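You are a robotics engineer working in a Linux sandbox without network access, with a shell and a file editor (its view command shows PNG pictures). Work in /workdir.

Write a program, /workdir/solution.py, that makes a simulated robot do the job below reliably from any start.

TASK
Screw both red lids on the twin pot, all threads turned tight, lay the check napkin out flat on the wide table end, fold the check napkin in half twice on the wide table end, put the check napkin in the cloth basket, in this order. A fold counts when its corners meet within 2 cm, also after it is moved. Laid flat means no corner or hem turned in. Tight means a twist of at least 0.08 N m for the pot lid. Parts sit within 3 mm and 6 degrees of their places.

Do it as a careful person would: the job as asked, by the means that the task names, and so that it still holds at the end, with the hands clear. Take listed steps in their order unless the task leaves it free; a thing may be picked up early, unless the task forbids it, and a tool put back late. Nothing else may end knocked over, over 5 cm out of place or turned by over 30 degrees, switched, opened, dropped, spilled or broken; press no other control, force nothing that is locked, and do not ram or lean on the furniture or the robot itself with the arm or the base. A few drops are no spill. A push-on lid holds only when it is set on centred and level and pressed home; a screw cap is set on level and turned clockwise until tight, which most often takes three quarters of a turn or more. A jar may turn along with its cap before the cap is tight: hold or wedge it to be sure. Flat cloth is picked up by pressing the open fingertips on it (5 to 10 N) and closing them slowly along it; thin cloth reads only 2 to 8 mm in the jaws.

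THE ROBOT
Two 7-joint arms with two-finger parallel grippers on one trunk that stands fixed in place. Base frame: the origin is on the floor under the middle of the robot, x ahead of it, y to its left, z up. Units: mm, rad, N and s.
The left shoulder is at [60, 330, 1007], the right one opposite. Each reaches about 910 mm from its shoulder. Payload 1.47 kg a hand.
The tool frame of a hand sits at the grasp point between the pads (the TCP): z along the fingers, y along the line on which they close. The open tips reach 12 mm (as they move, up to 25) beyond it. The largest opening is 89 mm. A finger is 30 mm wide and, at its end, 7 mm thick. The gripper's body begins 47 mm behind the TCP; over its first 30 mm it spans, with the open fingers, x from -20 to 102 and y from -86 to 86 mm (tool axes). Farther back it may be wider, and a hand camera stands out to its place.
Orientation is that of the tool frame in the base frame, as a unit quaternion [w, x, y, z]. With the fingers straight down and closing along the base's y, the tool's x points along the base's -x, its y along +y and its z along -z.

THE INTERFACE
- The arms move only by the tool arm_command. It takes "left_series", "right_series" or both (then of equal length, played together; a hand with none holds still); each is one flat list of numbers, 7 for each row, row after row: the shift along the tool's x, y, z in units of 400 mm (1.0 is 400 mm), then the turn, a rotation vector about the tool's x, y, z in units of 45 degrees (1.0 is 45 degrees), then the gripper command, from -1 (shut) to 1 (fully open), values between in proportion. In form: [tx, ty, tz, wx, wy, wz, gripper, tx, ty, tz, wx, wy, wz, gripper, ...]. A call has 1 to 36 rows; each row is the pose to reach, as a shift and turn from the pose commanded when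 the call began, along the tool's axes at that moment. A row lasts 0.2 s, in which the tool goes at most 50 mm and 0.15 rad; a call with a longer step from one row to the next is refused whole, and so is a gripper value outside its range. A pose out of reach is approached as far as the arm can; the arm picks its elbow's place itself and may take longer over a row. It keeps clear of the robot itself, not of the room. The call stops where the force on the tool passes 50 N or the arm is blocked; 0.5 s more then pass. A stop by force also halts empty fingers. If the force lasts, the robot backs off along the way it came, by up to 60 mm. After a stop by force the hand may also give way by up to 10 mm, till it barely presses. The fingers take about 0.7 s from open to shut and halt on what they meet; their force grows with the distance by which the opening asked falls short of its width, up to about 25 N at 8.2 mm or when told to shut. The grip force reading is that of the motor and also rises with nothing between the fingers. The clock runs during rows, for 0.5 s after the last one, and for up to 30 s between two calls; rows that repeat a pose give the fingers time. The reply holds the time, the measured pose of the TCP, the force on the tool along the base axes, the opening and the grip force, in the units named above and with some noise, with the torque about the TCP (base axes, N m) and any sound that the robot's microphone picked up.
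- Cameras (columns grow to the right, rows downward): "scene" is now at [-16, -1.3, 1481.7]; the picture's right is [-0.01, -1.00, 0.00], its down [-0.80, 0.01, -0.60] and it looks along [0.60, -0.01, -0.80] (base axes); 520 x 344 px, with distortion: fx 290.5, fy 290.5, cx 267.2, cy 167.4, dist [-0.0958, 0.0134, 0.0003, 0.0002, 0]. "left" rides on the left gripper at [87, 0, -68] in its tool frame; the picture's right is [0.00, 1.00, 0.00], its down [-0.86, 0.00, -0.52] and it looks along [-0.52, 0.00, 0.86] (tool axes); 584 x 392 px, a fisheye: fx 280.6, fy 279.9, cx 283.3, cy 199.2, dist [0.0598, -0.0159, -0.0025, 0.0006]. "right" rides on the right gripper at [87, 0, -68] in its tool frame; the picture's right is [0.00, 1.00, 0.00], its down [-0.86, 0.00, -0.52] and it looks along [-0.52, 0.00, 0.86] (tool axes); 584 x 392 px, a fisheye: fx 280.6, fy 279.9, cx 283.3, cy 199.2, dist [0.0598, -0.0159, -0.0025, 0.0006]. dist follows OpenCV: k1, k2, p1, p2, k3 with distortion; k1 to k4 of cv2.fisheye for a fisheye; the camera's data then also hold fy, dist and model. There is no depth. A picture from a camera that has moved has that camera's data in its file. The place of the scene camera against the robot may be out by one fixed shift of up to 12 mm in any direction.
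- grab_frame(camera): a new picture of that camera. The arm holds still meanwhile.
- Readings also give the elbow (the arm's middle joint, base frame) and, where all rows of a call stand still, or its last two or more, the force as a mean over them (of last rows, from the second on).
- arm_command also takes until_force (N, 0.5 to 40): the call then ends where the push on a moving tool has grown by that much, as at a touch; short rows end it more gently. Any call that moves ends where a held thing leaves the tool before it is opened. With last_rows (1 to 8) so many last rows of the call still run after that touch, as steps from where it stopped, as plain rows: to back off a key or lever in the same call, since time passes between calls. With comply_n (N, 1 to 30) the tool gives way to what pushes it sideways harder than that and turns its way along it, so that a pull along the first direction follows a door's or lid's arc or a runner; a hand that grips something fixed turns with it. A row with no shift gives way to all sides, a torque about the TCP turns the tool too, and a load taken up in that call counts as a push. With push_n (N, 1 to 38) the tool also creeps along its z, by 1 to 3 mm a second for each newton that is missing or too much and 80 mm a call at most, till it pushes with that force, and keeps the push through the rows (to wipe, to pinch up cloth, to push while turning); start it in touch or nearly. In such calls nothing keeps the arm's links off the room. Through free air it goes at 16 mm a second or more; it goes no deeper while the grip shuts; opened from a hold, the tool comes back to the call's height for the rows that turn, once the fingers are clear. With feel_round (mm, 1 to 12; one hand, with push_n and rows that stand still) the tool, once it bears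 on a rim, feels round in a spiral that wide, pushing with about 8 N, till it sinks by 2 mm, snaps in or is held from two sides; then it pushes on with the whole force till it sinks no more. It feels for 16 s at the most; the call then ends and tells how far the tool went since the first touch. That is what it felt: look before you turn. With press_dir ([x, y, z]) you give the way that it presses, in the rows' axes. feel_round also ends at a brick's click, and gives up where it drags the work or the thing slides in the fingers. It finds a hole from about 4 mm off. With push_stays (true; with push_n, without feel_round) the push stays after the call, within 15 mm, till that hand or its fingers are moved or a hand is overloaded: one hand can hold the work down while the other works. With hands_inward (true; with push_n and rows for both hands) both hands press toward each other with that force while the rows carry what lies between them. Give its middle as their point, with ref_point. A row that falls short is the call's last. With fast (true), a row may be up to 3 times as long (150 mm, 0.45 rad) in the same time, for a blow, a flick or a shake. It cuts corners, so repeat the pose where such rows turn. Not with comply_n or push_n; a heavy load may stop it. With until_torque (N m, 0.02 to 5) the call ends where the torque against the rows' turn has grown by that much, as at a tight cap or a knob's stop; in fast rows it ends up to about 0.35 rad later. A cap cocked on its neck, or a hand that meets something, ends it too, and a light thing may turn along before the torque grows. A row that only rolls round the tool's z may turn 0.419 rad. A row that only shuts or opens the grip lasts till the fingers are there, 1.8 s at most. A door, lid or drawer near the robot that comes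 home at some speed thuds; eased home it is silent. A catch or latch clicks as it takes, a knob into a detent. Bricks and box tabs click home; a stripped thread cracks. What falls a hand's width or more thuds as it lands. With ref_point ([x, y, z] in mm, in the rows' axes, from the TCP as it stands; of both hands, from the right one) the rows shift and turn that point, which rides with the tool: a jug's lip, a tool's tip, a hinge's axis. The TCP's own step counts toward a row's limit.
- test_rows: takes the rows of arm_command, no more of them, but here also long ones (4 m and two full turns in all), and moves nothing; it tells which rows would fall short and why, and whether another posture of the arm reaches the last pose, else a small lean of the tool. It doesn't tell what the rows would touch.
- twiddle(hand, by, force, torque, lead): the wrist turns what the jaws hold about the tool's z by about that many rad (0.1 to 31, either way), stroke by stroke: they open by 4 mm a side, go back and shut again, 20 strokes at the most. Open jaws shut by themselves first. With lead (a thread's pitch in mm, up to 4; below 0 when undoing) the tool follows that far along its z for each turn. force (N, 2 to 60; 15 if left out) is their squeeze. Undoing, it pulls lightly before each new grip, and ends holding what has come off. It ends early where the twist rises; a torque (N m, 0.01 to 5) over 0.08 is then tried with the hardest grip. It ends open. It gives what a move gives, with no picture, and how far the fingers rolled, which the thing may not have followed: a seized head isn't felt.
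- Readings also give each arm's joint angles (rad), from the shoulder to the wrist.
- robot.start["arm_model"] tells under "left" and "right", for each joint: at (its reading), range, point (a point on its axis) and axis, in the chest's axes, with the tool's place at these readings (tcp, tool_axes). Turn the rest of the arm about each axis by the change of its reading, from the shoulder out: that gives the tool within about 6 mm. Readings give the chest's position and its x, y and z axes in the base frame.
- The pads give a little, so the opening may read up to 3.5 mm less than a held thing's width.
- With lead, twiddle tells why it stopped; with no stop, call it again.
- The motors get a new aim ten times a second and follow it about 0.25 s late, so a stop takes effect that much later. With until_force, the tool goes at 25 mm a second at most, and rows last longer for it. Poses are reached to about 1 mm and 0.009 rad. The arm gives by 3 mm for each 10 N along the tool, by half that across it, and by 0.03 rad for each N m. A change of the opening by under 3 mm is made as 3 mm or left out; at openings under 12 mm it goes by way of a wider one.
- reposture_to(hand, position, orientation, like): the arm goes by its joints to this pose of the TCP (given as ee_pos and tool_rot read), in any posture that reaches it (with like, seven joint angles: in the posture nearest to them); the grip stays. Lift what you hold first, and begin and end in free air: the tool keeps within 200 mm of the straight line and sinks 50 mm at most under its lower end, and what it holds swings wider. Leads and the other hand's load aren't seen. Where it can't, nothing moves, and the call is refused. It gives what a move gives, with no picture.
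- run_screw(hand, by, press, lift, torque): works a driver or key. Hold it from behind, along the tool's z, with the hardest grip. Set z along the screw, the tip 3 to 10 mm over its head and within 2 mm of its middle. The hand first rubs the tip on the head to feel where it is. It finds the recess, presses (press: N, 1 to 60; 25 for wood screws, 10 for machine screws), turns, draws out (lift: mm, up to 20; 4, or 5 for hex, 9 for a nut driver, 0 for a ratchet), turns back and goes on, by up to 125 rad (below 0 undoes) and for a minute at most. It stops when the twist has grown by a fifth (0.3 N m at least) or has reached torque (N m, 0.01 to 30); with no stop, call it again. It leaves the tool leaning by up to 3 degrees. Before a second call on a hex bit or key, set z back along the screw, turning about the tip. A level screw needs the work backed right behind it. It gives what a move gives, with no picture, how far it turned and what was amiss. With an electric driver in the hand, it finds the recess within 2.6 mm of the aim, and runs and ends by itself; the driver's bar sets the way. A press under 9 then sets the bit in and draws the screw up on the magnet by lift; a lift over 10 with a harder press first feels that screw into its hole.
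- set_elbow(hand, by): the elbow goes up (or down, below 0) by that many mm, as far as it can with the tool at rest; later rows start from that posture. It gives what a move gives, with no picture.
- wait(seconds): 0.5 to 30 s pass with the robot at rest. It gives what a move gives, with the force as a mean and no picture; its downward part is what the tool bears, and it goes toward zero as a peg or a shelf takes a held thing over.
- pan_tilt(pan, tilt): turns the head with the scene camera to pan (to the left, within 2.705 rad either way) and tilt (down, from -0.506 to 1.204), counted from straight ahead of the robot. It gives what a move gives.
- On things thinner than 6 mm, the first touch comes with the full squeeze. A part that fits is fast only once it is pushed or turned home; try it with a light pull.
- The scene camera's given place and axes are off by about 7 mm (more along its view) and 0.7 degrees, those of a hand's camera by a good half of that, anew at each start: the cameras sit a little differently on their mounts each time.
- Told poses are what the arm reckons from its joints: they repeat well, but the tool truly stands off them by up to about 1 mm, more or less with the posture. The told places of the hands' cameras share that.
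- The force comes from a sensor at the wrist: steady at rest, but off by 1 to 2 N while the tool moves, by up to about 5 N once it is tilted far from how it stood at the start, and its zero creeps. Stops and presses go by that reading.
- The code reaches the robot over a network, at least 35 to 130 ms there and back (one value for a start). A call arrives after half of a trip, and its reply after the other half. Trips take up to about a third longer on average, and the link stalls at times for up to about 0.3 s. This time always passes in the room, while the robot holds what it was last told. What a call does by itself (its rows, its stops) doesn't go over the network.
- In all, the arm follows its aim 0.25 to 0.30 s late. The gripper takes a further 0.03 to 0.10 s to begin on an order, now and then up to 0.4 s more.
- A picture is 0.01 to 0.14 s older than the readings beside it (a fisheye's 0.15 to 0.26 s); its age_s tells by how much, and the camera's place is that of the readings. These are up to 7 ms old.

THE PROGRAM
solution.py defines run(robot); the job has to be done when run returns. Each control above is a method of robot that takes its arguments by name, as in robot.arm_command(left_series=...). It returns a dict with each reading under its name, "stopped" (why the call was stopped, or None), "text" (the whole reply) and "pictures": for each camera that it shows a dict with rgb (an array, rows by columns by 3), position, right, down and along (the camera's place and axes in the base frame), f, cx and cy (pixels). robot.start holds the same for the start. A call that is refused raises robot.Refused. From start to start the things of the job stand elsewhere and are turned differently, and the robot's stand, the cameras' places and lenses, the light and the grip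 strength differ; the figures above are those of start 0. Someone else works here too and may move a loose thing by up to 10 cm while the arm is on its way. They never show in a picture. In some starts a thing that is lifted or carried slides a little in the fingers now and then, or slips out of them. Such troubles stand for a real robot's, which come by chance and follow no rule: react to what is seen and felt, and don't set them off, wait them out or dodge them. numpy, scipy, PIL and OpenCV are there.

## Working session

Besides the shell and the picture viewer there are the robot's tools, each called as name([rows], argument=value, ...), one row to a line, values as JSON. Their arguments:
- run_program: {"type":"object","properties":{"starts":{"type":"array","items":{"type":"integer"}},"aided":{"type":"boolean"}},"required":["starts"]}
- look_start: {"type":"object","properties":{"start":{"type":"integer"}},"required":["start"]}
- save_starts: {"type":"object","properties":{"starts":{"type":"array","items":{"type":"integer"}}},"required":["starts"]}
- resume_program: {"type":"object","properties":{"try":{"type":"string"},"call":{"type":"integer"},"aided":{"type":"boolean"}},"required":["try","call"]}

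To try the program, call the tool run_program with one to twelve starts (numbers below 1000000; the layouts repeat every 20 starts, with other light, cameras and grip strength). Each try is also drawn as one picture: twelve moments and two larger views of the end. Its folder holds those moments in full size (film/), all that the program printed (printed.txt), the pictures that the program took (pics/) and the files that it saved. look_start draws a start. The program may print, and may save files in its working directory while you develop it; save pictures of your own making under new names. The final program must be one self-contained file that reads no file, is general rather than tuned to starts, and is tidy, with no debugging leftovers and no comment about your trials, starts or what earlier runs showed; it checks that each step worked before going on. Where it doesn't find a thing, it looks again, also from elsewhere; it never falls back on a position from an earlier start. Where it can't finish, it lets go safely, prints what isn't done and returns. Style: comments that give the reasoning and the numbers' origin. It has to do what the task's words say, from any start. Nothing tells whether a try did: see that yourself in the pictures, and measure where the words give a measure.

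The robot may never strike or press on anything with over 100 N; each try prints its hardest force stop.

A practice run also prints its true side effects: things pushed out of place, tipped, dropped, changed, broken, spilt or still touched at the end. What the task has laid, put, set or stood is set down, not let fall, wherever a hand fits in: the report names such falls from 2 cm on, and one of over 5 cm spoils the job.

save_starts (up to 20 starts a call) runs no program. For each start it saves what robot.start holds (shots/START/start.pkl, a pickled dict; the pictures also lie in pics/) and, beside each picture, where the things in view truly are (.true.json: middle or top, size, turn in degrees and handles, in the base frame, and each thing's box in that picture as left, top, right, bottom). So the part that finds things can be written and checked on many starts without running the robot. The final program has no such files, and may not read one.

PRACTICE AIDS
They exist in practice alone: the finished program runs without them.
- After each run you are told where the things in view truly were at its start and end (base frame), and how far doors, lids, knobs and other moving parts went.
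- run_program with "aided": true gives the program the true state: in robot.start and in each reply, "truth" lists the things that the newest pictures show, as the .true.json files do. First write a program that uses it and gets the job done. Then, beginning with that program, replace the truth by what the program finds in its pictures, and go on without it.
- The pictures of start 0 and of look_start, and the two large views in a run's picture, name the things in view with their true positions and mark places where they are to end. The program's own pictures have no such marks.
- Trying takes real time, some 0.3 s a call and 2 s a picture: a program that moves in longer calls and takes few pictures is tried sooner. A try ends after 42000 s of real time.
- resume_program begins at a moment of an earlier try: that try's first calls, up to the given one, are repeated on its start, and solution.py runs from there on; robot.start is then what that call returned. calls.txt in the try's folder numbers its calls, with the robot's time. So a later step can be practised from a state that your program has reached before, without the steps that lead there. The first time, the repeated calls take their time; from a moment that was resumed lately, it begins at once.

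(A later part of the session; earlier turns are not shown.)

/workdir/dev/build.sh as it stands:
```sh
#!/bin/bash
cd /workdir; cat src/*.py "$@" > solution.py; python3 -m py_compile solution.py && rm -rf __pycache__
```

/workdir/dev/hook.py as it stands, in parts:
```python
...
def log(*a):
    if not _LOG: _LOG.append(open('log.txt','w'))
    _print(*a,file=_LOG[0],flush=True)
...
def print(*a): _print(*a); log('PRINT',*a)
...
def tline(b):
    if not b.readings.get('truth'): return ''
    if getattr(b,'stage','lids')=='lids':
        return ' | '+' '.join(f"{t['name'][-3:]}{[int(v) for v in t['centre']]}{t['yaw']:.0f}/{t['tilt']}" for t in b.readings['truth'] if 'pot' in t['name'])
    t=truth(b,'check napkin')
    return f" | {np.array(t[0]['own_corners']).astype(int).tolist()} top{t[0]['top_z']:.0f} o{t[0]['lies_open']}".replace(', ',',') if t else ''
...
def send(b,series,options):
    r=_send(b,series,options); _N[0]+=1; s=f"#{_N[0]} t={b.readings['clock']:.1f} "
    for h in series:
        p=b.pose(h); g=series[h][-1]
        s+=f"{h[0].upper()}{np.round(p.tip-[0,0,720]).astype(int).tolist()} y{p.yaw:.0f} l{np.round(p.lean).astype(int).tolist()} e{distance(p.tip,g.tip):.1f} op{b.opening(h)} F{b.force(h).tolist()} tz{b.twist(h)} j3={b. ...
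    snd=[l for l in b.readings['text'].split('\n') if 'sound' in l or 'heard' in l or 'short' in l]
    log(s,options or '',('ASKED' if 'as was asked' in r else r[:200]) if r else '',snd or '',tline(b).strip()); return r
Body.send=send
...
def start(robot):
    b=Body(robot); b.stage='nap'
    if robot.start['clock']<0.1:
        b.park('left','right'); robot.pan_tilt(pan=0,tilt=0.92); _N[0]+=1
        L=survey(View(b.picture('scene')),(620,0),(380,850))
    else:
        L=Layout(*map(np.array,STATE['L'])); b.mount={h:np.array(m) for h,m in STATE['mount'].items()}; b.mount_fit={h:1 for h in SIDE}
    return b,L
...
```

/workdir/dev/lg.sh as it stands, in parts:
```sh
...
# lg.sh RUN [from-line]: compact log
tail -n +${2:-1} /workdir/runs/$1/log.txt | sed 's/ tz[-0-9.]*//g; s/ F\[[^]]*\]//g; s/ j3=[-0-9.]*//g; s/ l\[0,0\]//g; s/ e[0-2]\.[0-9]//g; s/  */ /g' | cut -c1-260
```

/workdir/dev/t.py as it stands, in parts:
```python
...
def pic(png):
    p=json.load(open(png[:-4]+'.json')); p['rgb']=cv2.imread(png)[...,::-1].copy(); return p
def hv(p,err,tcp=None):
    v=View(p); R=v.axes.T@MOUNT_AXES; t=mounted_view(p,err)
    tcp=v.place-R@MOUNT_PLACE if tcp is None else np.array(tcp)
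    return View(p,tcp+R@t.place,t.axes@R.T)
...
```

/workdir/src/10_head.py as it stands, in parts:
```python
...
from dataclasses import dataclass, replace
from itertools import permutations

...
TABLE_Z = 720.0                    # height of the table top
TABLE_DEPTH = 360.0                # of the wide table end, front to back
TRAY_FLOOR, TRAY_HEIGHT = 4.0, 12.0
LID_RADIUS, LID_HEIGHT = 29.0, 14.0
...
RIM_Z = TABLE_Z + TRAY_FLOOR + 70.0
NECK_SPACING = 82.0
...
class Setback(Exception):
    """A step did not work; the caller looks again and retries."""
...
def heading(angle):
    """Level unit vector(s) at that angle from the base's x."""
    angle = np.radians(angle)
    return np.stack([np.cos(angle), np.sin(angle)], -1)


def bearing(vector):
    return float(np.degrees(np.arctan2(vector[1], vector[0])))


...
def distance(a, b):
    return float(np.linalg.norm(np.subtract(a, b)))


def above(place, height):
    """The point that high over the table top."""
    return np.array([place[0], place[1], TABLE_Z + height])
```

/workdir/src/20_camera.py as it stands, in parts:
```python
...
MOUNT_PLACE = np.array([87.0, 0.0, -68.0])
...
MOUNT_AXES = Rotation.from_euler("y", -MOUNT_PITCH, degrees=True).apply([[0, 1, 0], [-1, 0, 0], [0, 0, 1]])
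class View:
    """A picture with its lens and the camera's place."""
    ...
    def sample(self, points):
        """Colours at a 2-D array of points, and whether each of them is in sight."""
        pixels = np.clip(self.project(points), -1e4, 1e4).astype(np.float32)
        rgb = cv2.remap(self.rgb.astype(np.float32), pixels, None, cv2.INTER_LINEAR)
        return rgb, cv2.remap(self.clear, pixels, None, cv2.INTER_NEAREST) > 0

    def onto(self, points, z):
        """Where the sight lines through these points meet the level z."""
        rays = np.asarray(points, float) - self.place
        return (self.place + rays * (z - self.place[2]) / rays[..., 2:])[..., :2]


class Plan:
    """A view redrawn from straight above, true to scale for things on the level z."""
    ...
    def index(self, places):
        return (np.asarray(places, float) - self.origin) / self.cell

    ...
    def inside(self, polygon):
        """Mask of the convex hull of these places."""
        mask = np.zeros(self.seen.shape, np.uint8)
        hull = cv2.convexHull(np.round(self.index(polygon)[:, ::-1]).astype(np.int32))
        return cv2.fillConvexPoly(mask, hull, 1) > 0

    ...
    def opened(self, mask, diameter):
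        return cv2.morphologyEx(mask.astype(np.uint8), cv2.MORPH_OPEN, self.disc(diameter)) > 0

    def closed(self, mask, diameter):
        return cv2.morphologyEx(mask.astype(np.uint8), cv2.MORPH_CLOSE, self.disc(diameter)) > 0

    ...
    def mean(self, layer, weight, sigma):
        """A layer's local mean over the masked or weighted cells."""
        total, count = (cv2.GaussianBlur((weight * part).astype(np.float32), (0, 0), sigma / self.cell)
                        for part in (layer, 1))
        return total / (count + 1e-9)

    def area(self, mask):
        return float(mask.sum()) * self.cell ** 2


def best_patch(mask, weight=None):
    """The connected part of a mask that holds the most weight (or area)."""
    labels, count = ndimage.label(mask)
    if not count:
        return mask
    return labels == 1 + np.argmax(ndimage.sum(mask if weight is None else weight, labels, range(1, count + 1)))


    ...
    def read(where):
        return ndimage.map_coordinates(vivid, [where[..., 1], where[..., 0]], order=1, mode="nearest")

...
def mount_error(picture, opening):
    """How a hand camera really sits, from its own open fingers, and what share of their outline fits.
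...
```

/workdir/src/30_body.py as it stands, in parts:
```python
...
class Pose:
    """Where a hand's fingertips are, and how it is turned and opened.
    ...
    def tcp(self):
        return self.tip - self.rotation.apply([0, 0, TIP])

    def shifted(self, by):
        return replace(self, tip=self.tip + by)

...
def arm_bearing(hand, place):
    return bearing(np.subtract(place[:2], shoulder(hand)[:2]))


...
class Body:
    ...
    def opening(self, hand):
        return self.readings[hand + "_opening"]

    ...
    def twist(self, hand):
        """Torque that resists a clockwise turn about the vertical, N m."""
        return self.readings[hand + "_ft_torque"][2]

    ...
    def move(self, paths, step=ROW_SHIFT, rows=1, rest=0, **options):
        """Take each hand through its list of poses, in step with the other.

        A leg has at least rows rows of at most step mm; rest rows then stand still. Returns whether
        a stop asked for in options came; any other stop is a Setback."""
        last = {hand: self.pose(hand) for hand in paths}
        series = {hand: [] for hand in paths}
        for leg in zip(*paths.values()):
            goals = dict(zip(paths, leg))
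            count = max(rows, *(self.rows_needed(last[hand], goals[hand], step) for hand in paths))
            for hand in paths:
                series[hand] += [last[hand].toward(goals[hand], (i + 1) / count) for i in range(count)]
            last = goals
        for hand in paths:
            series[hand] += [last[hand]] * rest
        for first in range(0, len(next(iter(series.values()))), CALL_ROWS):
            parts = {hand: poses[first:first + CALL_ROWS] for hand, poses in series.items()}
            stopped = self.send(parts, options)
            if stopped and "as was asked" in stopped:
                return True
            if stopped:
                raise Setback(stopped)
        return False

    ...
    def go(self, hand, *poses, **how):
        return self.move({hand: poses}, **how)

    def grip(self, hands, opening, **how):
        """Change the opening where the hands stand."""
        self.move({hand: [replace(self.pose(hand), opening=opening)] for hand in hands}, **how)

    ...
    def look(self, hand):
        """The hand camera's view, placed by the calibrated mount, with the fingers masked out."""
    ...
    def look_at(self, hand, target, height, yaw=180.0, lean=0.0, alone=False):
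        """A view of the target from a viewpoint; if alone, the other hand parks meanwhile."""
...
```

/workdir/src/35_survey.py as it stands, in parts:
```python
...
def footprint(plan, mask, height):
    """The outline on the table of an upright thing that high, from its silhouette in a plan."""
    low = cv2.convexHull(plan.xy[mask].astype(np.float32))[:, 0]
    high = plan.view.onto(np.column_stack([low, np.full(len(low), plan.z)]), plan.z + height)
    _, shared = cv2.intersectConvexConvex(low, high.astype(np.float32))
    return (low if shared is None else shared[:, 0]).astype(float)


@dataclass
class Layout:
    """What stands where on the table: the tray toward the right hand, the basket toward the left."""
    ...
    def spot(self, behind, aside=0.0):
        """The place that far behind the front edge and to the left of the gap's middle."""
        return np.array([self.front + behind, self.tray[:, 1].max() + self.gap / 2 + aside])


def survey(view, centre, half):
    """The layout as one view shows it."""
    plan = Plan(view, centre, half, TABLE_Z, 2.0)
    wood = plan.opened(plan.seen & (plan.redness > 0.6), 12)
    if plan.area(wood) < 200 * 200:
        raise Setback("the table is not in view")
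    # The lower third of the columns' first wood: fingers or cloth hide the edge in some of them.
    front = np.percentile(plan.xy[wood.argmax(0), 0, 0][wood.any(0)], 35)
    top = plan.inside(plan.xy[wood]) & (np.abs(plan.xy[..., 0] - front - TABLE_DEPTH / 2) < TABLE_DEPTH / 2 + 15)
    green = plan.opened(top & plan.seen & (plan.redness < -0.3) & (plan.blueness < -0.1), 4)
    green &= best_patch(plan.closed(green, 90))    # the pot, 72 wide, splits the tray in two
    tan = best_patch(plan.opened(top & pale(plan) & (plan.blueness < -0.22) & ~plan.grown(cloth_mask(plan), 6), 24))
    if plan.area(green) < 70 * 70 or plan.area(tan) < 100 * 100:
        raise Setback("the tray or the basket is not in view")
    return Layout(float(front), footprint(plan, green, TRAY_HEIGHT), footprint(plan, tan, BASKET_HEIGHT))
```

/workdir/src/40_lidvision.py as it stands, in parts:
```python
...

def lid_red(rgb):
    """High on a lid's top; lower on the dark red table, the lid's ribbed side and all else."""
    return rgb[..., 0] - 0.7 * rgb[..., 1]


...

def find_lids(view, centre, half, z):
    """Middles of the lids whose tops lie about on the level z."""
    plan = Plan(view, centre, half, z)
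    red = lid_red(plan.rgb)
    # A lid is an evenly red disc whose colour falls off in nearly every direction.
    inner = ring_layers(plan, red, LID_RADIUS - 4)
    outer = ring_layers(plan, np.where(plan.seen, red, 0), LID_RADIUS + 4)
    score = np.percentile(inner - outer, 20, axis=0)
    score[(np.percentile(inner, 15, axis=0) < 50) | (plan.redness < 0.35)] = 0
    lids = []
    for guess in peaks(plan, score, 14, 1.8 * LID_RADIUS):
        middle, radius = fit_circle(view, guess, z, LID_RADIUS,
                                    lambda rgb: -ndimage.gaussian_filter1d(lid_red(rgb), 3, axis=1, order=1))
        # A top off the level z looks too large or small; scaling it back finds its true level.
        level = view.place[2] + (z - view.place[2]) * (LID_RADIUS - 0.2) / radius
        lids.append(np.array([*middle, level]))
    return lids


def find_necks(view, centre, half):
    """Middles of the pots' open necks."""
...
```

View /tmp/m.png

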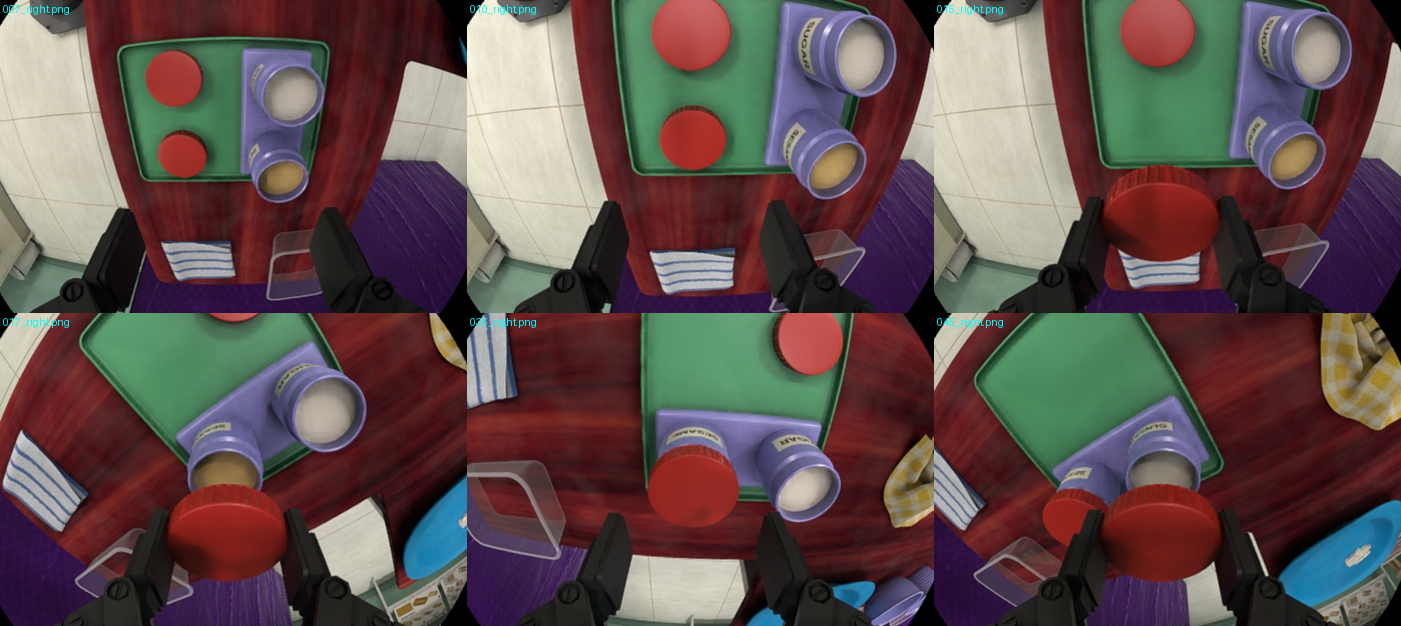

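```bash
cd /workdir; cat > /tmp/a.py <<'E'
exec(open('/workdir/dev/t.py').read())
P='runs/008_start1/pics/'
err=mount_error(pic(P+'000_right.png'),88.8); print(err); err=err[0]
for k in ('010','015','017','035','042','045','054'):
    p=pic(P+k+'_right.png'); v=hv(p,err); R=View(p).axes.T@MOUNT_AXES; tcp=View(p).place-R@MOUNT_PLACE
    def T(f,*a):
        try: return [np.round(x,1).tolist() for x in f(*a)]
        except Setback as e: return str(e)
    h=T(find_lids,v,tcp,50,tcp[2]-11.5)
    print(k,tcp.round(1),'held',h,'\n   necks',T(find_necks,v,(680,-420),150),'loose',T(find_lids,v,(680,-420),150,738),'on',T(find_lids,v,(680,-420),150,798))
E
python3 /tmp/a.py
```

```text
(array([ 0.02,  0.04,  5.46, -0.  , -0.  ,  0.  ]), np.float64(0.8387096774193549))
010 [ 628.  -463.6  849.5] held [] 
   necks [[733.2, -459.4], [732.2, -376.8]] loose [[627.3, -464.2, 739.6], [626.6, -373.9, 738.7]] on []
015 [ 627.2 -464.2  859.3] held [[627.0, -461.8, 847.9]] 
   necks [[730.4, -457.5], [729.5, -375.8]] loose [[624.9, -373.0, 737.9]] on []
017 [ 733.9 -459.   859.6] held [[737.1, -461.2, 853.7]] 
   necks [[731.2, -376.2], [727.1, -455.6]] loose [] on []
035 [ 732.6 -458.2  848.4] held [] 
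   necks [[729.9, -376.5]] loose [[624.5, -374.5, 739.1]] on [[730.6, -458.9, 798.2]]
042 [ 626.7 -375.7  858.8] held [] 
   necks [[731.9, -375.4]] loose [] on []
045 [ 733.7 -378.3  860.2] held [[726.1, -374.1, 846.2]] 
   necks [[710.5, -366.7]] loose [] on []
054 [ 733.5 -377.3  853.6] held [] 
   necks [] loose [] on [[733.3, -377.2, 798.9]]
```

```bash
cd /workdir; python3 - <<'E'
import re
s=open('src/35_survey.py').read()
s=s.replace('''@dataclass
class Layout:''','''def tray_cells(plan):
    green = plan.opened(plan.seen & (plan.redness < -0.3) & (plan.blueness < -0.1), 4)
    return green & best_patch(plan.closed(green, 90))    # the pot, 72 wide, splits the tray in two


@dataclass
class Layout:''')
s=s.replace('''    green = plan.opened(top & plan.seen & (plan.redness < -0.3) & (plan.blueness < -0.1), 4)
    green &= best_patch(plan.closed(green, 90))    # the pot, 72 wide, splits the tray in two
''','''    green = tray_cells(plan, top)
''')
s=s.replace('''def tray_cells(plan):
    green = plan.opened(plan.seen &''','''def tray_cells(plan, within):
    green = plan.opened(within & plan.seen &''')
open('src/35_survey.py','w').write(s)
s=open('src/40_lidvision.py').read().rstrip()+'''


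def lid_edge(view, pose):
    """How far toward the camera the held lid's lower edge lies from its place in a centred grip."""
    toward, shifts = -heading(pose.yaw), np.arange(-12, 12.1, 0.2)
    places = pose.tip[:2] + LID_RADIUS * heading(bearing(toward) + np.arange(-30, 31, 3))[:, None] + shifts[:, None] * toward
    rgb = view.sample(np.dstack([places, np.full(places.shape[:2], pose.tip[2] - LID_GRIP)]))[0] + 4
    # The edge is seen against the tray or the pot, neither of which is red.
    redness = np.clip(np.log(rgb[..., 0] / rgb[..., 1]), 0.3, 1.1).mean(0)
    return float(shifts[ndimage.gaussian_filter1d(redness, 3, order=1).argmin()])


class Tray:
    """The tray with the pot and the loose lids, as one view shows them."""

    def __init__(self, view, centre, layout):
        self.plan = Plan(view, centre, 240, TABLE_Z + TRAY_FLOOR, 2.0)
        self.green = tray_cells(self.plan, np.abs(self.plan.xy[..., 0] - layout.spot(TABLE_DEPTH / 2)[0]) < TABLE_DEPTH / 2)
        if self.plan.area(self.green) < 70 * 70:
            raise Setback("the tray is not in view")
        self.outline = footprint(self.plan, self.green, TRAY_HEIGHT).astype(np.float32)
        self.middle = self.plan.xy[self.plan.inside(self.outline)].mean(0)
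        # Each neck is open, or it has a lid whose top is some 4 mm above the rim.
        sites = [(place, False) for place in find_necks(view, self.middle, 190)]
        sites += [(lid[:2], True) for lid in find_lids(view, self.middle, 190, RIM_Z + 5) if abs(lid[2] - RIM_Z - 8) < 14]
        pairs = [pair for pair in combinations(sites, 2) if abs(distance(pair[0][0], pair[1][0]) - NECK_SPACING) < 9]
        if not pairs:
            raise Setback("the pot is not in view")
        self.open = [place for place, capped in pairs[0] if not capped]
        self.capped = [place for place, capped in pairs[0] if capped]
        top = TABLE_Z + TRAY_FLOOR + LID_HEIGHT
        self.lids = [lid[:2] for lid in find_lids(view, self.middle, 240, top) if abs(lid[2] - top) < 18]

    def depth(self, place):
        """How far inside the tray's outline a place lies; negative outside."""
        return cv2.pointPolygonTest(self.outline, tuple(map(float, place)), True)

    def floor(self, place):
        return TRAY_FLOOR if self.depth(place) > 0 else 0.0

    def grip_yaw(self, lid):
        """The yaw that keeps the open fingers clear of the tray's wall, the other lid and the pot."""
        others = [(place, LID_RADIUS) for place in self.lids if distance(place, lid) > LID_RADIUS]
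        others += [(place, 50.0) for place in self.open + self.capped]    # the knuckles pass the pot's walls

        def room(yaw):
            points = [lid + side * (LID_OPENING / 2 + 4) * heading(yaw + 90) + width * heading(yaw)
                      for side in (1, -1) for width in (-15, 0, 15)]
            gaps = [distance(point, place) - radius for point in points for place, radius in others]
            return min(10, *gaps, *(abs(self.depth(point) - 2) - 2 for point in points)) - abs(yaw - LID_YAW) / 100

        return float(max(range(180, 331, 5), key=room))

    def free_place(self, lid):
        """The roomiest place on the tray once that lid is lifted."""
        free = self.green | (np.linalg.norm(self.plan.xy - lid, axis=-1) < LID_RADIUS + 12) & self.plan.inside(self.outline)
        room = ndimage.distance_transform_edt(self.plan.closed(free, 10))
        return self.plan.xy[np.unravel_index(room.argmax(), room.shape)]
'''
s=s.replace('''def lid_red(rgb):''','''LID_YAW = 270.0        # the jaws close along the tray, and the camera is on the left
LID_OPENING = 72.0
LID_GRIP = 1.5         # the fingertips end this far above the lid's lower edge


def lid_red(rgb):''')
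open('src/40_lidvision.py','w').write(s)
s=open('src/10_head.py').read().replace('import permutations','import combinations, permutations')
open('src/10_head.py','w').write(s)
E
cat > src/45_lids.py <<'E'


# ---------------------------------------------------------------- screwing the lids on

LID_HAND = "right"
HOVER = RIM_Z + 17     # fingertips and a held lid pass over the pot and a lid on it
SEATED = RIM_Z - 7     # a lid's lower edge where its thread takes; a turn then draws it 3.3 mm down
PUSH = 14              # N; the pot's friction on the tray then holds over 0.5 N m
TIGHT = 0.16           # N m, twice what is asked; a running thread takes 0.03


def look_aside(body, place, pose, offset):
    """A view of that place, hovering so far aside that neither fingers nor a held lid hide it.

    Lids and necks are seen at the same yaw and slant, so the camera's errors cancel between them."""
    body.go(LID_HAND, replace(pose, tip=np.array([*place + offset * heading(pose.yaw), HOVER])), step=30, rest=2)
    return body.look(LID_HAND)


def home_in(body, place, pose, offset, find):
    """The exact place of what find sees nearest to that place, following it if it has been moved."""
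    for _ in range(3):
        found = [thing[:2] for thing in find(look_aside(body, place, pose, offset), place)]
        if not found:
            break
        last, place = place, min(found, key=lambda thing: distance(thing, place))
        if distance(last, place) < 6:
            return place
    raise Setback("a lid or a neck is not where it was seen")


def grip_lid(body, place, yaw, bottom):
    """Take hold of the lid near that place whose lower edge is on the level bottom."""
    pose = Pose(np.zeros(3), yaw, opening=LID_OPENING)
    lid = home_in(body, place, pose, 35, lambda view, near: find_lids(view, near, 70, bottom + LID_HEIGHT))
    body.go(LID_HAND, replace(pose, tip=np.array([*lid, HOVER])))
    if body.go(LID_HAND, replace(pose, tip=np.array([*lid, bottom + LID_GRIP])), step=5, until_force=8):
        raise Setback("a finger landed on something")
    body.grip([LID_HAND], 0)
    if abs(body.opening(LID_HAND) - 2 * LID_RADIUS) > 4:
        raise Setback("the lid is not in the fingers")


def leave_lid(body):
    body.grip([LID_HAND], max(LID_OPENING - 4, body.opening(LID_HAND)), rest=1)
    pose = body.pose(LID_HAND)
    body.go(LID_HAND, replace(pose, tip=np.array([*pose.tip[:2], max(HOVER, pose.tip[2])])), step=25)


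def set_back(body, place):
    """Set the held lid down on the tray, where it comes to lie level again."""
    pose = body.pose(LID_HAND)
    body.go(LID_HAND, *(replace(pose, tip=np.array([*spot, HOVER])) for spot in (pose.tip[:2], place)), step=20)
    body.go(LID_HAND, replace(pose, tip=above(place, TRAY_FLOOR - 1)), step=5, until_force=4)


def turn(body, by, pace=10, **how):
    """Turn the lid clockwise, pace degrees a row, while pressing it down."""
    pose = body.pose(LID_HAND)
    return body.go(LID_HAND, replace(pose, yaw=pose.yaw - by), rows=int(np.ceil(abs(by) / pace)), **{"push_n": PUSH, **how})


def seated(body):
    return body.pose(LID_HAND).tip[2] - LID_GRIP < SEATED + 2.5


def start_thread(body):
    """With the lid touching the neck, see that it drops over the rim and runs freely."""
    if not seated(body):
        turn(body, -30, push_n=5)
    if not seated(body):
        body.go(LID_HAND, body.pose(LID_HAND), rows=4, push_n=8, feel_round=6)
    yaw = body.pose(LID_HAND).yaw
    if not seated(body) or turn(body, 90, push_n=8, until_torque=0.1):
        turn(body, body.pose(LID_HAND).yaw - yaw - 20, push_n=3)
        raise Setback("the lid doesn't take the thread")


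def fetch_lid(body, tray, lid, neck):
    """Bring a loose lid onto an open neck and start its thread; failing that, set it back on the tray."""
    grip_lid(body, lid, tray.grip_yaw(lid), TABLE_Z + tray.floor(lid))
    pose = body.pose(LID_HAND)
    pose = Pose(pose.tip, pose.yaw)
    try:
        edge = lid_edge(body.look(LID_HAND), pose)
        if abs(edge) > 3:
            raise Setback("the lid is not centred in the fingers")
        body.go(LID_HAND, replace(pose, tip=np.array([*pose.tip[:2], HOVER])), step=20)
        neck = home_in(body, neck, pose, 52, lambda view, near: find_necks(view, near, 150))
        if abs(lid_edge(look_aside(body, neck, pose, 0), body.pose(LID_HAND)) - edge) > 1.5:
            raise Setback("the lid has slid in the fingers")
        body.go(LID_HAND, replace(pose, tip=np.array([*neck, SEATED - 3])), step=3, until_force=4)
        start_thread(body)
    except Setback:
        if abs(body.opening(LID_HAND) - 2 * LID_RADIUS) < 8:
            set_back(body, tray.free_place(lid))
        raise


def regrip(body):
    """Take the lid anew with the wrist wound back as far as it goes."""
    held = body.pose(LID_HAND)
    # The push has bent the arm by 4 mm; it is eased first, or the open fingers would sink.
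    body.go(LID_HAND, held.shifted([0, 0, 3]), replace(held.shifted([0, 0, 4]), opening=LID_OPENING - 4), rest=2)
    body.go(LID_HAND, Pose(held.tip, held.yaw, opening=LID_OPENING - 4))
    body.go(LID_HAND, replace(body.pose(LID_HAND), yaw=min(held.yaw + 220, arm_bearing(LID_HAND, held.tip) + 345)))
    body.grip([LID_HAND], 0)


def tighten(body):
    """Turn the held lid till the wrist feels it tight; the thread has about one turn."""
    for _ in range(30):
        pose = body.pose(LID_HAND)
        room = pose.yaw - arm_bearing(LID_HAND, pose.tip) - 12
        if room < 10:
            regrip(body)
        elif body.twist(LID_HAND) < 0.075:
            turn(body, room, until_torque=0.05)
        else:
            # The seat takes 0.005 N m more for each degree, and then comes a hard stop.
            turn(body, 4, 2)
        if body.twist(LID_HAND) >= TIGHT and seated(body):
            return
    raise Setback("the lid doesn't get tight")


def see_tray(body, layout, attempt):
    """The tray from above; from another side and from higher up on later attempts."""
    centre = layout.tray.mean(0)
    yaw, height = ((LID_YAW, 280), (180, 330), (100, 300))[attempt % 3]
    return Tray(body.look_at(LID_HAND, above(centre, 30), height, yaw, lean=8), centre, layout)


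def screw_lids(body, layout):
    """Go on till both necks show a lid that has been felt tight."""
    tight, setbacks = [], 0
    while setbacks < 8:
        try:
            tray = see_tray(body, layout, setbacks)
            layout.tray = tray.outline.astype(float)
            loose = [lid for lid in tray.capped if all(distance(lid, done) > 15 for done in tight)]
            if loose:
                grip_lid(body, loose[0], LID_YAW, SEATED)
            elif not tray.open:
                return
            elif tray.lids:
                # Each lid goes on the neck on its own side of the tray.
                fetch_lid(body, tray, *(min(places, key=lambda place: place[1]) for places in (tray.lids, tray.open)))
            else:
                raise Setback("a lid is not in view")
            tighten(body)
            tight.append(body.pose(LID_HAND).tip[:2])
        except Setback as setback:
            print("lids:", setback)
            setbacks += 1
        leave_lid(body)
    raise Setback("too many setbacks")
E
cat > dev/l1.py <<'E'
def run(robot):
    b,L=start(robot); b.stage='lids'
    screw_lids(b,L); print('done',b.readings['clock'],round(_time.time()-_T0))
E
dev/build.sh dev/hook.py dev/l1.py
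```

```text
(no output)
```

run_program(starts=[9], aided=true)

```text
start 9: the program crashed; ended at 170 s after 96 calls; force stops 0; side effects: none; picture: runs/032_start9/film.png
truly, at the start (base frame, mm): twin pot middle [683.0, -279.0, 759.0], turned -107.0 degrees; pot lid middle [595.0, -206.0, 731.0], turned -107.0 degrees; pot lid middle [569.0, -292.0, 731.0], turned -107.0 degrees; check napkin middle [681.0, 71.0, 739.0], its own corners [[618.0, 124.0, 724.0], [660.0, -10.0, 731.0], [633.0, -40.0, 738.0], [725.0, 144.0, 721.0]], 30% lying open; wide table end top [665.0, 50.0, 720.0], turned 90.0 degrees; cloth basket top [616.0, 481.0, 724.0], turned -97.0 degrees; dish cloth middle [581.0, -551.0, 723.0], its own corners [[644.0, -607.0, 721.0], [645.0, -600.0, 723.0], [642.0, -600.0, 724.0], [639.0, -605.0, 725.0]], 27% lying open; food container middle [760.0, -540.0, 746.0], turned 94.0 degrees
truly, at the end (base frame, mm): twin pot middle [685.0, -280.0, 759.0], turned -106.0 degrees; pot lid middle [597.0, -206.0, 731.0], turned -107.0 degrees; pot lid middle [673.0, -319.0, 790.0], turned -102.0 degrees; check napkin middle [681.0, 71.0, 739.0], its own corners [[618.0, 124.0, 724.0], [660.0, -10.0, 731.0], [633.0, -40.0, 738.0], [725.0, 144.0, 721.0]], 30% lying open; wide table end top [665.0, 50.0, 720.0], turned 90.0 degrees; cloth basket top [616.0, 481.0, 724.0], turned -97.0 degrees; pot tray middle [631.0, -263.0, 726.0], turned -107.0 degrees; food container middle [760.0, -540.0, 746.0], turned 94.0 degrees; dish cloth middle [581.0, -551.0, 723.0], its own corners [[644.0, -607.0, 721.0], [645.0, -600.0, 723.0], [642.0, -600.0, 724.0], [639.0, -605.0, 725.0]], 27% lying open; cloth basket middle [616.0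, 481.0, 737.0], turned -97.0 degrees
lids: stopped in row 10 (right hand): the torque grew by the amount asked; the commanded pose is now the measured one
lids: stopped in row 3 (right hand): the torque grew by the amount asked; the commanded pose is now the measured one
lids: stopped in row 2 (right hand): the torque grew by the amount asked; the commanded pose is now the measured one
lids: stopped in row 2 (right hand): the torque grew by the amount asked; the commanded pose is now the measured one
lids: stopped in row 2 (right hand): the torque grew by the amount asked; the commanded pose is now the measured one
lids: stopped in row 2 (right hand): the torque grew by the amount asked; the commanded pose is now the measured one
lids: stopped in row 2 (right hand): the torque grew by the amount asked; the commanded pose is now the measured one
lids: stopped in row 2 (right hand): the torque grew by the amount asked; the commanded pose is now the measured one
Traceback (most recent call last):
  File "solution.py", line 1273, in run
    screw_lids(b,L); print('done',b.readings['clock'],round(_time.time()-_T0))
    ~~~~~~~~~~^^^^^
  File "solution.py", line 854, in screw_lids
    raise Setback("too many setbacks")
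<run_path>.Setback: too many setbacks
```

```bash
cd /workdir; head -42 runs/032_start9/log.txt | sed 's/ j3=[-0-9.]*//g; s/ l\[0,0\]//g; s/ | .*pot\[/ pot[/; s/ray\[.*//' | cut -c1-250
```

```text
#1 t=7.8 L[350,440,241] y180 e0.6 op88.7 F[0.4,0.2,-0.1] tz0.0 R[350,-441,240] y180 e0.7 op88.7 F[0.3,0.1,0.4] tz0.0     | [[618,124,724],[660,-10,731],[633,-40,738],[725,144,721]] top788 o0.3
#3 pic scene
#4 t=13.1 R[577,-274,205] y270 l[0,8] e0.5 op88.7 F[0.0,-0.2,-0.2] tz0.0     pot[683, -279, 759]-107/0 lid[595, -206, 731]-107/0 lid[569, -292, 731]-107/0 
#5 pic right
#6 t=16.8 R[565,-326,92] y265 e0.8 op72.1 F[0.0,-0.1,0.0] tz0.01     pot[683, -279, 759]-107/0 lid[595, -206, 731]-107/0 lid[569, -292, 731]-107/0 
#7 pic right
#8 t=17.9 R[569,-289,91] y265 e1.6 op72.1 F[0.2,0.0,0.0] tz0.0     pot[683, -279, 759]-107/0 lid[595, -206, 731]-107/0 lid[569, -292, 731]-107/0 
#9 t=22.1 R[569,-291,6] y265 e1.0 op72.1 F[0.1,-0.1,0.0] tz0.0  {'until_force': 8}   pot[683, -279, 759]-107/0 lid[595, -206, 731]-107/0 lid[569, -292, 731]-107/0 
#10 t=23.8 R[569,-291,6] y265 e0.1 op58.1 F[0.2,-0.1,0.2] tz0.0     pot[683, -279, 759]-107/0 lid[595, -206, 731]-107/0 lid[569, -292, 731]-107/0 
#11 pic right
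#12 t=25.5 R[569,-291,91] y265 e0.2 op58.1 F[0.1,-0.1,-0.1] tz0.0     pot[683, -279, 759]-107/0 lid[595, -206, 731]-107/0 lid[569, -292, 816]-107/0 
#13 t=27.4 R[665,-371,91] y265 e1.2 op58.1 F[-0.1,0.0,0.0] tz0.0     pot[683, -279, 759]-107/0 lid[595, -206, 731]-107/0 lid[665, -371, 815]-107/0 
#14 pic right
#15 t=29.0 R[670,-316,90] y265 e1.2 op58.1 F[0.1,-0.2,-0.2] tz0.0     pot[683, -279, 759]-107/0 lid[595, -206, 731]-107/0 lid[670, -317, 815]-107/0 
#16 pic right
#17 t=31.6 R[670,-318,69] y265 e5.4 op58.1 F[0.3,-0.1,0.5] tz-0.01  {'until_force': 4} ASKED  pot[682, -279, 759]-107/0 lid[595, -205, 731]-107/0 lid[670, -318, 794]-107/0 
#18 t=33.9 R[671,-319,69] y175 e1.4 op58.1 F[-1.7,-0.9,6.6] tz0.02  {'push_n': 8, 'until_torque': 0.1}   pot[683, -279, 759]-107/0 lid[596, -205, 731]-107/0 lid[671, -318, 793]163/0 
#19 t=38.3 R[672,-319,67] y13 e2.0 op58.1 F[-4.5,-0.8,12.7] tz0.02  {'push_n': 14, 'until_torque': 0.05}   pot[684, -279, 759]-107/0 lid[596, -205, 731]-107/0 lid[672, -318, 791]1/0 
#20 t=39.7 R[671,-318,62] y13 e8.4 op68.0 F[0.1,0.1,0.0] tz0.0     pot[684, -279, 759]-107/0 lid[596, -205, 731]-107/0 lid[672, -318, 791]1/0 
#21 t=40.7 R[671,-319,67] y13 e0.5 op68.0 F[0.2,0.0,-0.1] tz0.0     pot[684, -279, 759]-107/0 lid[596, -205, 731]-107/0 lid[672, -318, 791]1/0 
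#22 t=43.4 R[671,-319,67] y233 e0.4 op68.0 F[0.3,-0.3,0.0] tz0.01     pot[684, -279, 759]-107/0 lid[596, -205, 731]-107/0 lid[672, -318, 791]1/0 
#23 t=44.9 R[672,-319,67] y233 e0.5 op58.1 F[0.2,0.0,0.3] tz-0.01     pot[684, -279, 759]-107/0 lid[596, -205, 731]-107/0 lid[672, -318, 791]1/0 
#24 t=49.5 R[673,-319,66] y149 e2.0 op58.1 F[-0.4,0.2,0.9] tz-0.04  {'push_n': 14, 'until_torque': 0.05} stopped in row 10 (right hand): the torque grew by the amount asked; the commanded pose is now the measured one  pot[685, -279, 759]-107/0 lid[59
PRINT lids: stopped in row 10 (right hand): the torque grew by the amount asked; the commanded pose is now the measured one
#25 t=50.7 R[673,-319,66] y149 e0.0 op67.7 F[0.5,0.0,0.1] tz0.0     pot[685, -279, 759]-107/0 lid[596, -205, 731]-107/0 lid[673, -318, 790]-84/0 
#26 t=51.6 R[673,-318,90] y149 e1.0 op67.7 F[0.5,0.1,0.1] tz-0.01     pot[685, -279, 759]-107/0 lid[596, -205, 731]-107/0 lid[673, -318, 790]-84/0 
#27 t=54.0 R[606,-254,256] y180 l[8,0] e0.4 op88.7 F[0.2,0.0,-0.1] tz0.0     pot[685, -279, 759]-107/0 lid[596, -205, 731]-107/0 lid[673, -318, 790]-84/0 
#28 pic right
#29 t=58.8 R[674,-353,91] y270 e0.7 op71.7 F[0.3,-0.1,-0.1] tz0.0     pot[685, -279, 759]-107/0 lid[596, -205, 731]-107/0 lid[673, -318, 790]-84/0 
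#30 pic right
#31 t=60.5 R[673,-317,91] y270 e1.1 op71.7 F[0.4,0.0,-0.2] tz-0.01     pot[685, -279, 759]-107/0 lid[596, -205, 731]-107/0 lid[673, -318, 790]-84/0 
#32 t=62.9 R[673,-314,69] y270 e1.6 op71.7 F[0.5,0.0,-0.2] tz0.0  {'until_force': 8}   pot[685, -279, 759]-107/0 lid[596, -205, 731]-107/0 lid[673, -318, 790]-84/0 
#33 t=64.6 R[673,-314,69] y270 e0.3 op57.5 F[0.0,-0.2,2.4] tz0.03     pot[685, -279, 759]-107/0 lid[596, -205, 731]-107/0 lid[673, -318, 790]-84/0 
#34 t=65.7 R[674,-314,69] y257 e0.7 op57.5 F[1.0,0.3,0.9] tz-0.09  {'push_n': 14, 'until_torque': 0.05} stopped in row 3 (right hand): the torque grew by the amount asked; the commanded pose is now the measured one  pot[685, -279, 759]-107/0 lid[596,
PRINT lids: stopped in row 3 (right hand): the torque grew by the amount asked; the commanded pose is now the measured one
#35 t=66.9 R[674,-314,69] y257 e0.1 op67.7 F[0.2,0.1,0.0] tz0.0     pot[685, -279, 759]-107/0 lid[596, -205, 731]-107/0 lid[673, -318, 790]-98/0 
#36 t=68.4 R[674,-314,90] y257 e1.0 op67.7 F[0.2,0.0,0.1] tz0.0     pot[685, -279, 759]-107/0 lid[596, -205, 731]-107/0 lid[673, -318, 790]-98/0 
#37 t=74.0 R[626,-255,226] y100 l[1,-8] e0.9 op88.7 F[0.4,-0.1,0.1] tz-0.01     pot[685, -279, 759]-107/0 lid[596, -205, 731]-107/0 lid[673, -318, 790]-98/0 
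#38 pic right
#39 t=80.6 R[674,-355,90] y270 e1.3 op72.8 F[0.5,0.2,0.0] tz0.0     pot[685, -279, 759]-107/0 lid[596, -205, 731]-107/0 lid[673, -318, 790]-98/0 
#40 pic right
#41 t=82.2 R[674,-317,92] y270 e1.7 op72.8 F[0.3,0.1,0.0] tz0.0     pot[685, -279, 759]-107/0 lid[596, -205, 731]-107/0 lid[673, -318, 790]-98/0 
```

```bash
cd /workdir; python3 - <<'E'
s=open('src/30_body.py').read()
s=s.replace('if stopped and "as was asked" in stopped:','if stopped and "asked" in stopped:')
open('src/30_body.py','w').write(s)
s=open('src/45_lids.py').read()
a=s.index('def tighten'); b=s.index('def see_tray')
s=s[:a]+'''def tighten(body):
    """Turn the held lid till the wrist feels it tight; the thread has about one turn."""
    for _ in range(5):
        if wrist_room(body) < 90:
            regrip(body)
        if turn(body, wrist_room(body) - 48, until_torque=0.05):
            # The seat takes 0.005 N m more for each degree, and then comes a hard stop.
            for _ in range(12):
                turn(body, 4, 2)
                if body.twist(LID_HAND) >= TIGHT:
                    if not seated(body):
                        raise Setback("the lid is cocked")
                    return
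    raise Setback("the lid doesn't get tight")


'''+s[b:]
s=s.replace('''def regrip(body):''','''def wrist_room(body):
    """How many degrees the wrist can still turn clockwise, of the 335 it has."""
    pose = body.pose(LID_HAND)
    return pose.yaw - arm_bearing(LID_HAND, pose.tip) - 10


def regrip(body):''')
s=s.replace('''    """Take the lid anew with the wrist wound back as far as it goes."""''','''    """Take the lid anew with the wrist wound back."""''')
s=s.replace('''replace(body.pose(LID_HAND), yaw=min(held.yaw + 220, arm_bearing(LID_HAND, held.tip) + 345)))''','''replace(body.pose(LID_HAND), yaw=held.yaw + 240))''')
s=s.replace('''    # The push has bent the arm by 4 mm; it is eased first, or the open fingers would sink.
    body.go(LID_HAND, held.shifted([0, 0, 3]), replace(held.shifted([0, 0, 4]), opening=LID_OPENING - 4), rest=2)''','''    # The push has bent the arm; it is eased first, or the open fingers would sink.
    body.go(LID_HAND, held.shifted([0, 0, 3]), replace(held.shifted([0, 0, 6]), opening=LID_OPENING - 4), rest=2)''')
s=s.replace('''        found = [thing[:2] for thing in find(look_aside(body, place, pose, offset), place)]
        if not found:
            break
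        last, place = place, min(found, key=lambda thing: distance(thing, place))
        if distance(last, place) < 6:
            return place
''','''        found = find(look_aside(body, place, pose, offset), place)
        if not found:
            break
        nearest = min(found, key=lambda thing: distance(thing[:2], place))
        if distance(nearest[:2], place) < 6:
            return nearest
        place = nearest[:2]
''')
s=s.replace('''def grip_lid(body, place, yaw, bottom):
    """Take hold of the lid near that place whose lower edge is on the level bottom."""
    pose = Pose(np.zeros(3), yaw, opening=LID_OPENING)
    lid = home_in(body, place, pose, 35, lambda view, near: find_lids(view, near, 70, bottom + LID_HEIGHT))
    body.go(LID_HAND, replace(pose, tip=np.array([*lid, HOVER])))
    if body.go(LID_HAND, replace(pose, tip=np.array([*lid, bottom + LID_GRIP])), step=5, until_force=8):
''','''def grip_lid(body, place, yaw, bottom, doubt):
    """Take hold of the lid near that place whose lower edge is about on the level bottom."""
    pose = Pose(np.zeros(3), yaw, opening=LID_OPENING)
    *lid, top = home_in(body, place, pose, 35, lambda view, near: find_lids(view, near, 70, bottom + LID_HEIGHT, doubt))
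    body.go(LID_HAND, replace(pose, tip=np.array([*lid, HOVER])), rest=1)
    if body.go(LID_HAND, replace(pose, tip=np.array([*lid, top - LID_HEIGHT + LID_GRIP])), step=5, until_force=8):
''')
s=s.replace("TABLE_Z + tray.floor(lid))","TABLE_Z + tray.floor(lid), doubt=6)").replace("LID_YAW, SEATED)","LID_YAW, SEATED, doubt=0)")
open('src/45_lids.py','w').write(s)
s=open('src/40_lidvision.py').read()
s=s.replace('''def find_lids(view, centre, half, z):
    """Middles of the lids whose tops lie about on the level z."""''','''def find_lids(view, centre, half, z, doubt=np.inf):
    """Middles of the lids' tops that lie about on the level z; within doubt of it, z is trusted."""''')
s=s.replace('''        lids.append(np.array([*middle, level]))
''','''        if abs(level - z) < 18:
            level = z if abs(level - z) < doubt else level
            lids.append(np.array([*view.onto([*middle, z], level), level]))
''')
s=s.replace("find_lids(view, self.middle, 190, RIM_Z + 5) if abs(lid[2] - RIM_Z - 8) < 14]","find_lids(view, self.middle, 190, RIM_Z + 5)]")
s=s.replace('''        top = TABLE_Z + TRAY_FLOOR + LID_HEIGHT
        self.lids = [lid[:2] for lid in find_lids(view, self.middle, 240, top) if abs(lid[2] - top) < 18]
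''','''        self.lids = [lid[:2] for lid in find_lids(view, self.middle, 240, TABLE_Z + TRAY_FLOOR + LID_HEIGHT)]
''')
open('src/40_lidvision.py','w').write(s)
s=open('dev/hook.py').read()
s=s.replace("'ASKED' if 'as was asked' in r","'ASKED' if 'asked' in r")
s=s.replace('''f"{t['name'][-3:]}{[int(v) for v in t['centre']]}{t['yaw']:.0f}/{t['tilt']}" for t in b.readings['truth'] if 'pot' in t['name'])''','''f"{t['name'][-3:]}{[int(v) for v in t['centre']]}{t['yaw']:.0f}/{t['tilt']}".replace(' ','') for t in b.readings['truth'] if 'pot' in t['name'] and 'tray' not in t['name'])''')
s+='''
_le=lid_edge
def lid_edge(v,p):
    r=_le(v,p); log('edge',round(r,1)); return r
_hi=home_in
def home_in(*a):
    r=_hi(*a); log('home',np.round(r,1)); return r
'''
open('dev/hook.py','w').write(s)
E
dev/build.sh dev/hook.py dev/l1.py
```

```text
(no output)
```

run_program(starts=[101,116,138], aided=true)

```text
start 101: the program ran to its end; ended at 116 s after 63 calls; force stops 0; side effects: none; picture: runs/033_start101/film.png
truly, at the start (base frame, mm): twin pot middle [733.0, -419.0, 759.0], turned -90.0 degrees; pot lid middle [627.0, -375.0, 731.0], turned -90.0 degrees; pot lid middle [628.0, -465.0, 731.0], turned -90.0 degrees; check napkin middle [731.0, -79.0, 739.0], its own corners [[668.0, -26.0, 724.0], [710.0, -160.0, 731.0], [683.0, -190.0, 738.0], [775.0, -6.0, 721.0]], 30% lying open; wide table end top [715.0, -100.0, 720.0], turned 90.0 degrees; cloth basket top [667.0, 238.0, 724.0], turned -89.0 degrees; cloth basket middle [667.0, 238.0, 737.0], turned -89.0 degrees
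truly, at the end (base frame, mm): twin pot middle [741.0, -420.0, 759.0], turned -92.0 degrees; pot lid middle [742.0, -379.0, 790.0], turned -91.0 degrees; pot lid middle [740.0, -461.0, 790.0], turned -92.0 degrees; check napkin middle [731.0, -79.0, 739.0], its own corners [[668.0, -26.0, 724.0], [710.0, -160.0, 731.0], [683.0, -190.0, 738.0], [775.0, -6.0, 721.0]], 30% lying open; wide table end top [715.0, -100.0, 720.0], turned 90.0 degrees; cloth basket top [667.0, 238.0, 724.0], turned -89.0 degrees; pot tray middle [682.0, -420.0, 726.0], turned -90.0 degrees; dish cloth middle [631.0, -701.0, 723.0], its own corners [[694.0, -757.0, 721.0], [695.0, -750.0, 723.0], [692.0, -750.0, 724.0], [689.0, -755.0, 725.0]], 27% lying open; food container middle [810.0, -690.0, 746.0], turned 94.0 degrees
done 116.2 253

start 116: the program ran to its end; ended at 111 s after 63 calls; force stops 0; side effects: none; picture: runs/033_start116/film.png
truly, at the start (base frame, mm): twin pot middle [533.0, -192.0, 759.0], turned -86.0 degrees; pot lid middle [425.0, -155.0, 731.0], turned -86.0 degrees; pot lid middle [432.0, -245.0, 731.0], turned -86.0 degrees; check napkin middle [531.0, 120.0, 739.0], its own corners [[468.0, 174.0, 724.0], [510.0, 40.0, 731.0], [483.0, 9.0, 738.0], [575.0, 194.0, 721.0]], 30% lying open; wide table end top [515.0, 100.0, 720.0], turned 90.0 degrees; cloth basket top [443.0, 497.0, 724.0], turned -91.0 degrees; cloth basket middle [443.0, 497.0, 737.0], turned -91.0 degrees; pot tray middle [478.0, -197.0, 726.0], turned -86.0 degrees; pastry brush middle [645.0, 640.0, 726.0], turned -94.0 degrees
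truly, at the end (base frame, mm): twin pot middle [540.0, -189.0, 759.0], turned -86.0 degrees; pot lid middle [538.0, -148.0, 790.0], turned -87.0 degrees; pot lid middle [543.0, -230.0, 790.0], turned -86.0 degrees; check napkin middle [531.0, 120.0, 739.0], its own corners [[468.0, 174.0, 724.0], [510.0, 40.0, 731.0], [483.0, 9.0, 738.0], [575.0, 194.0, 721.0]], 30% lying open; wide table end top [515.0, 100.0, 720.0], turned 90.0 degrees; cloth basket top [443.0, 497.0, 724.0], turned -91.0 degrees; pot tray middle [481.0, -195.0, 726.0], turned -86.0 degrees; cloth basket middle [443.0, 497.0, 737.0], turned -91.0 degrees; dish cloth middle [431.0, -501.0, 723.0], its own corners [[494.0, -557.0, 721.0], [495.0, -550.0, 723.0], [492.0, -550.0, 724.0], [489.0, -555.0, 725.0]], 27% lying open; food container middle [610.0, -490.0, 746.0], turned 94.0 degrees; pastry brush middle [645.0, 640.0, 726.0], turned -94.0 degrees
done 111.2 250

start 138: the program ran to its end; ended at 104 s after 60 calls; force stops 0; side effects: none; picture: runs/033_start138/film.png
truly, at the start (base frame, mm): twin pot middle [635.0, -241.0, 759.0], turned -77.0 degrees; pot lid middle [522.0, -220.0, 731.0], turned -77.0 degrees; pot lid middle [543.0, -308.0, 731.0], turned -77.0 degrees; check napkin middle [631.0, 70.0, 739.0], its own corners [[568.0, 124.0, 724.0], [610.0, -10.0, 731.0], [583.0, -40.0, 738.0], [675.0, 144.0, 721.0]], 30% lying open; wide table end top [615.0, 50.0, 720.0], turned 90.0 degrees; cloth basket top [560.0, 464.0, 724.0], turned -91.0 degrees; pot tray middle [581.0, -253.0, 726.0], turned -77.0 degrees
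truly, at the end (base frame, mm): twin pot middle [640.0, -239.0, 759.0], turned -79.0 degrees; pot lid middle [632.0, -199.0, 790.0], turned -78.0 degrees; pot lid middle [648.0, -280.0, 790.0], turned -76.0 degrees; check napkin middle [631.0, 70.0, 739.0], its own corners [[568.0, 124.0, 724.0], [610.0, -10.0, 731.0], [583.0, -40.0, 738.0], [675.0, 144.0, 721.0]], 30% lying open; wide table end top [615.0, 50.0, 720.0], turned 90.0 degrees; cloth basket top [560.0, 464.0, 724.0], turned -91.0 degrees; pot tray middle [584.0, -252.0, 726.0], turned -77.0 degrees; cloth basket middle [560.0, 464.0, 737.0], turned -91.0 degrees; food container middle [710.0, -540.0, 746.0], turned 94.0 degrees; dish cloth middle [531.0, -551.0, 723.0], its own corners [[594.0, -607.0, 721.0], [595.0, -600.0, 723.0], [592.0, -600.0, 724.0], [589.0, -605.0, 725.0]], 27% lying open
done 104.3 229
```

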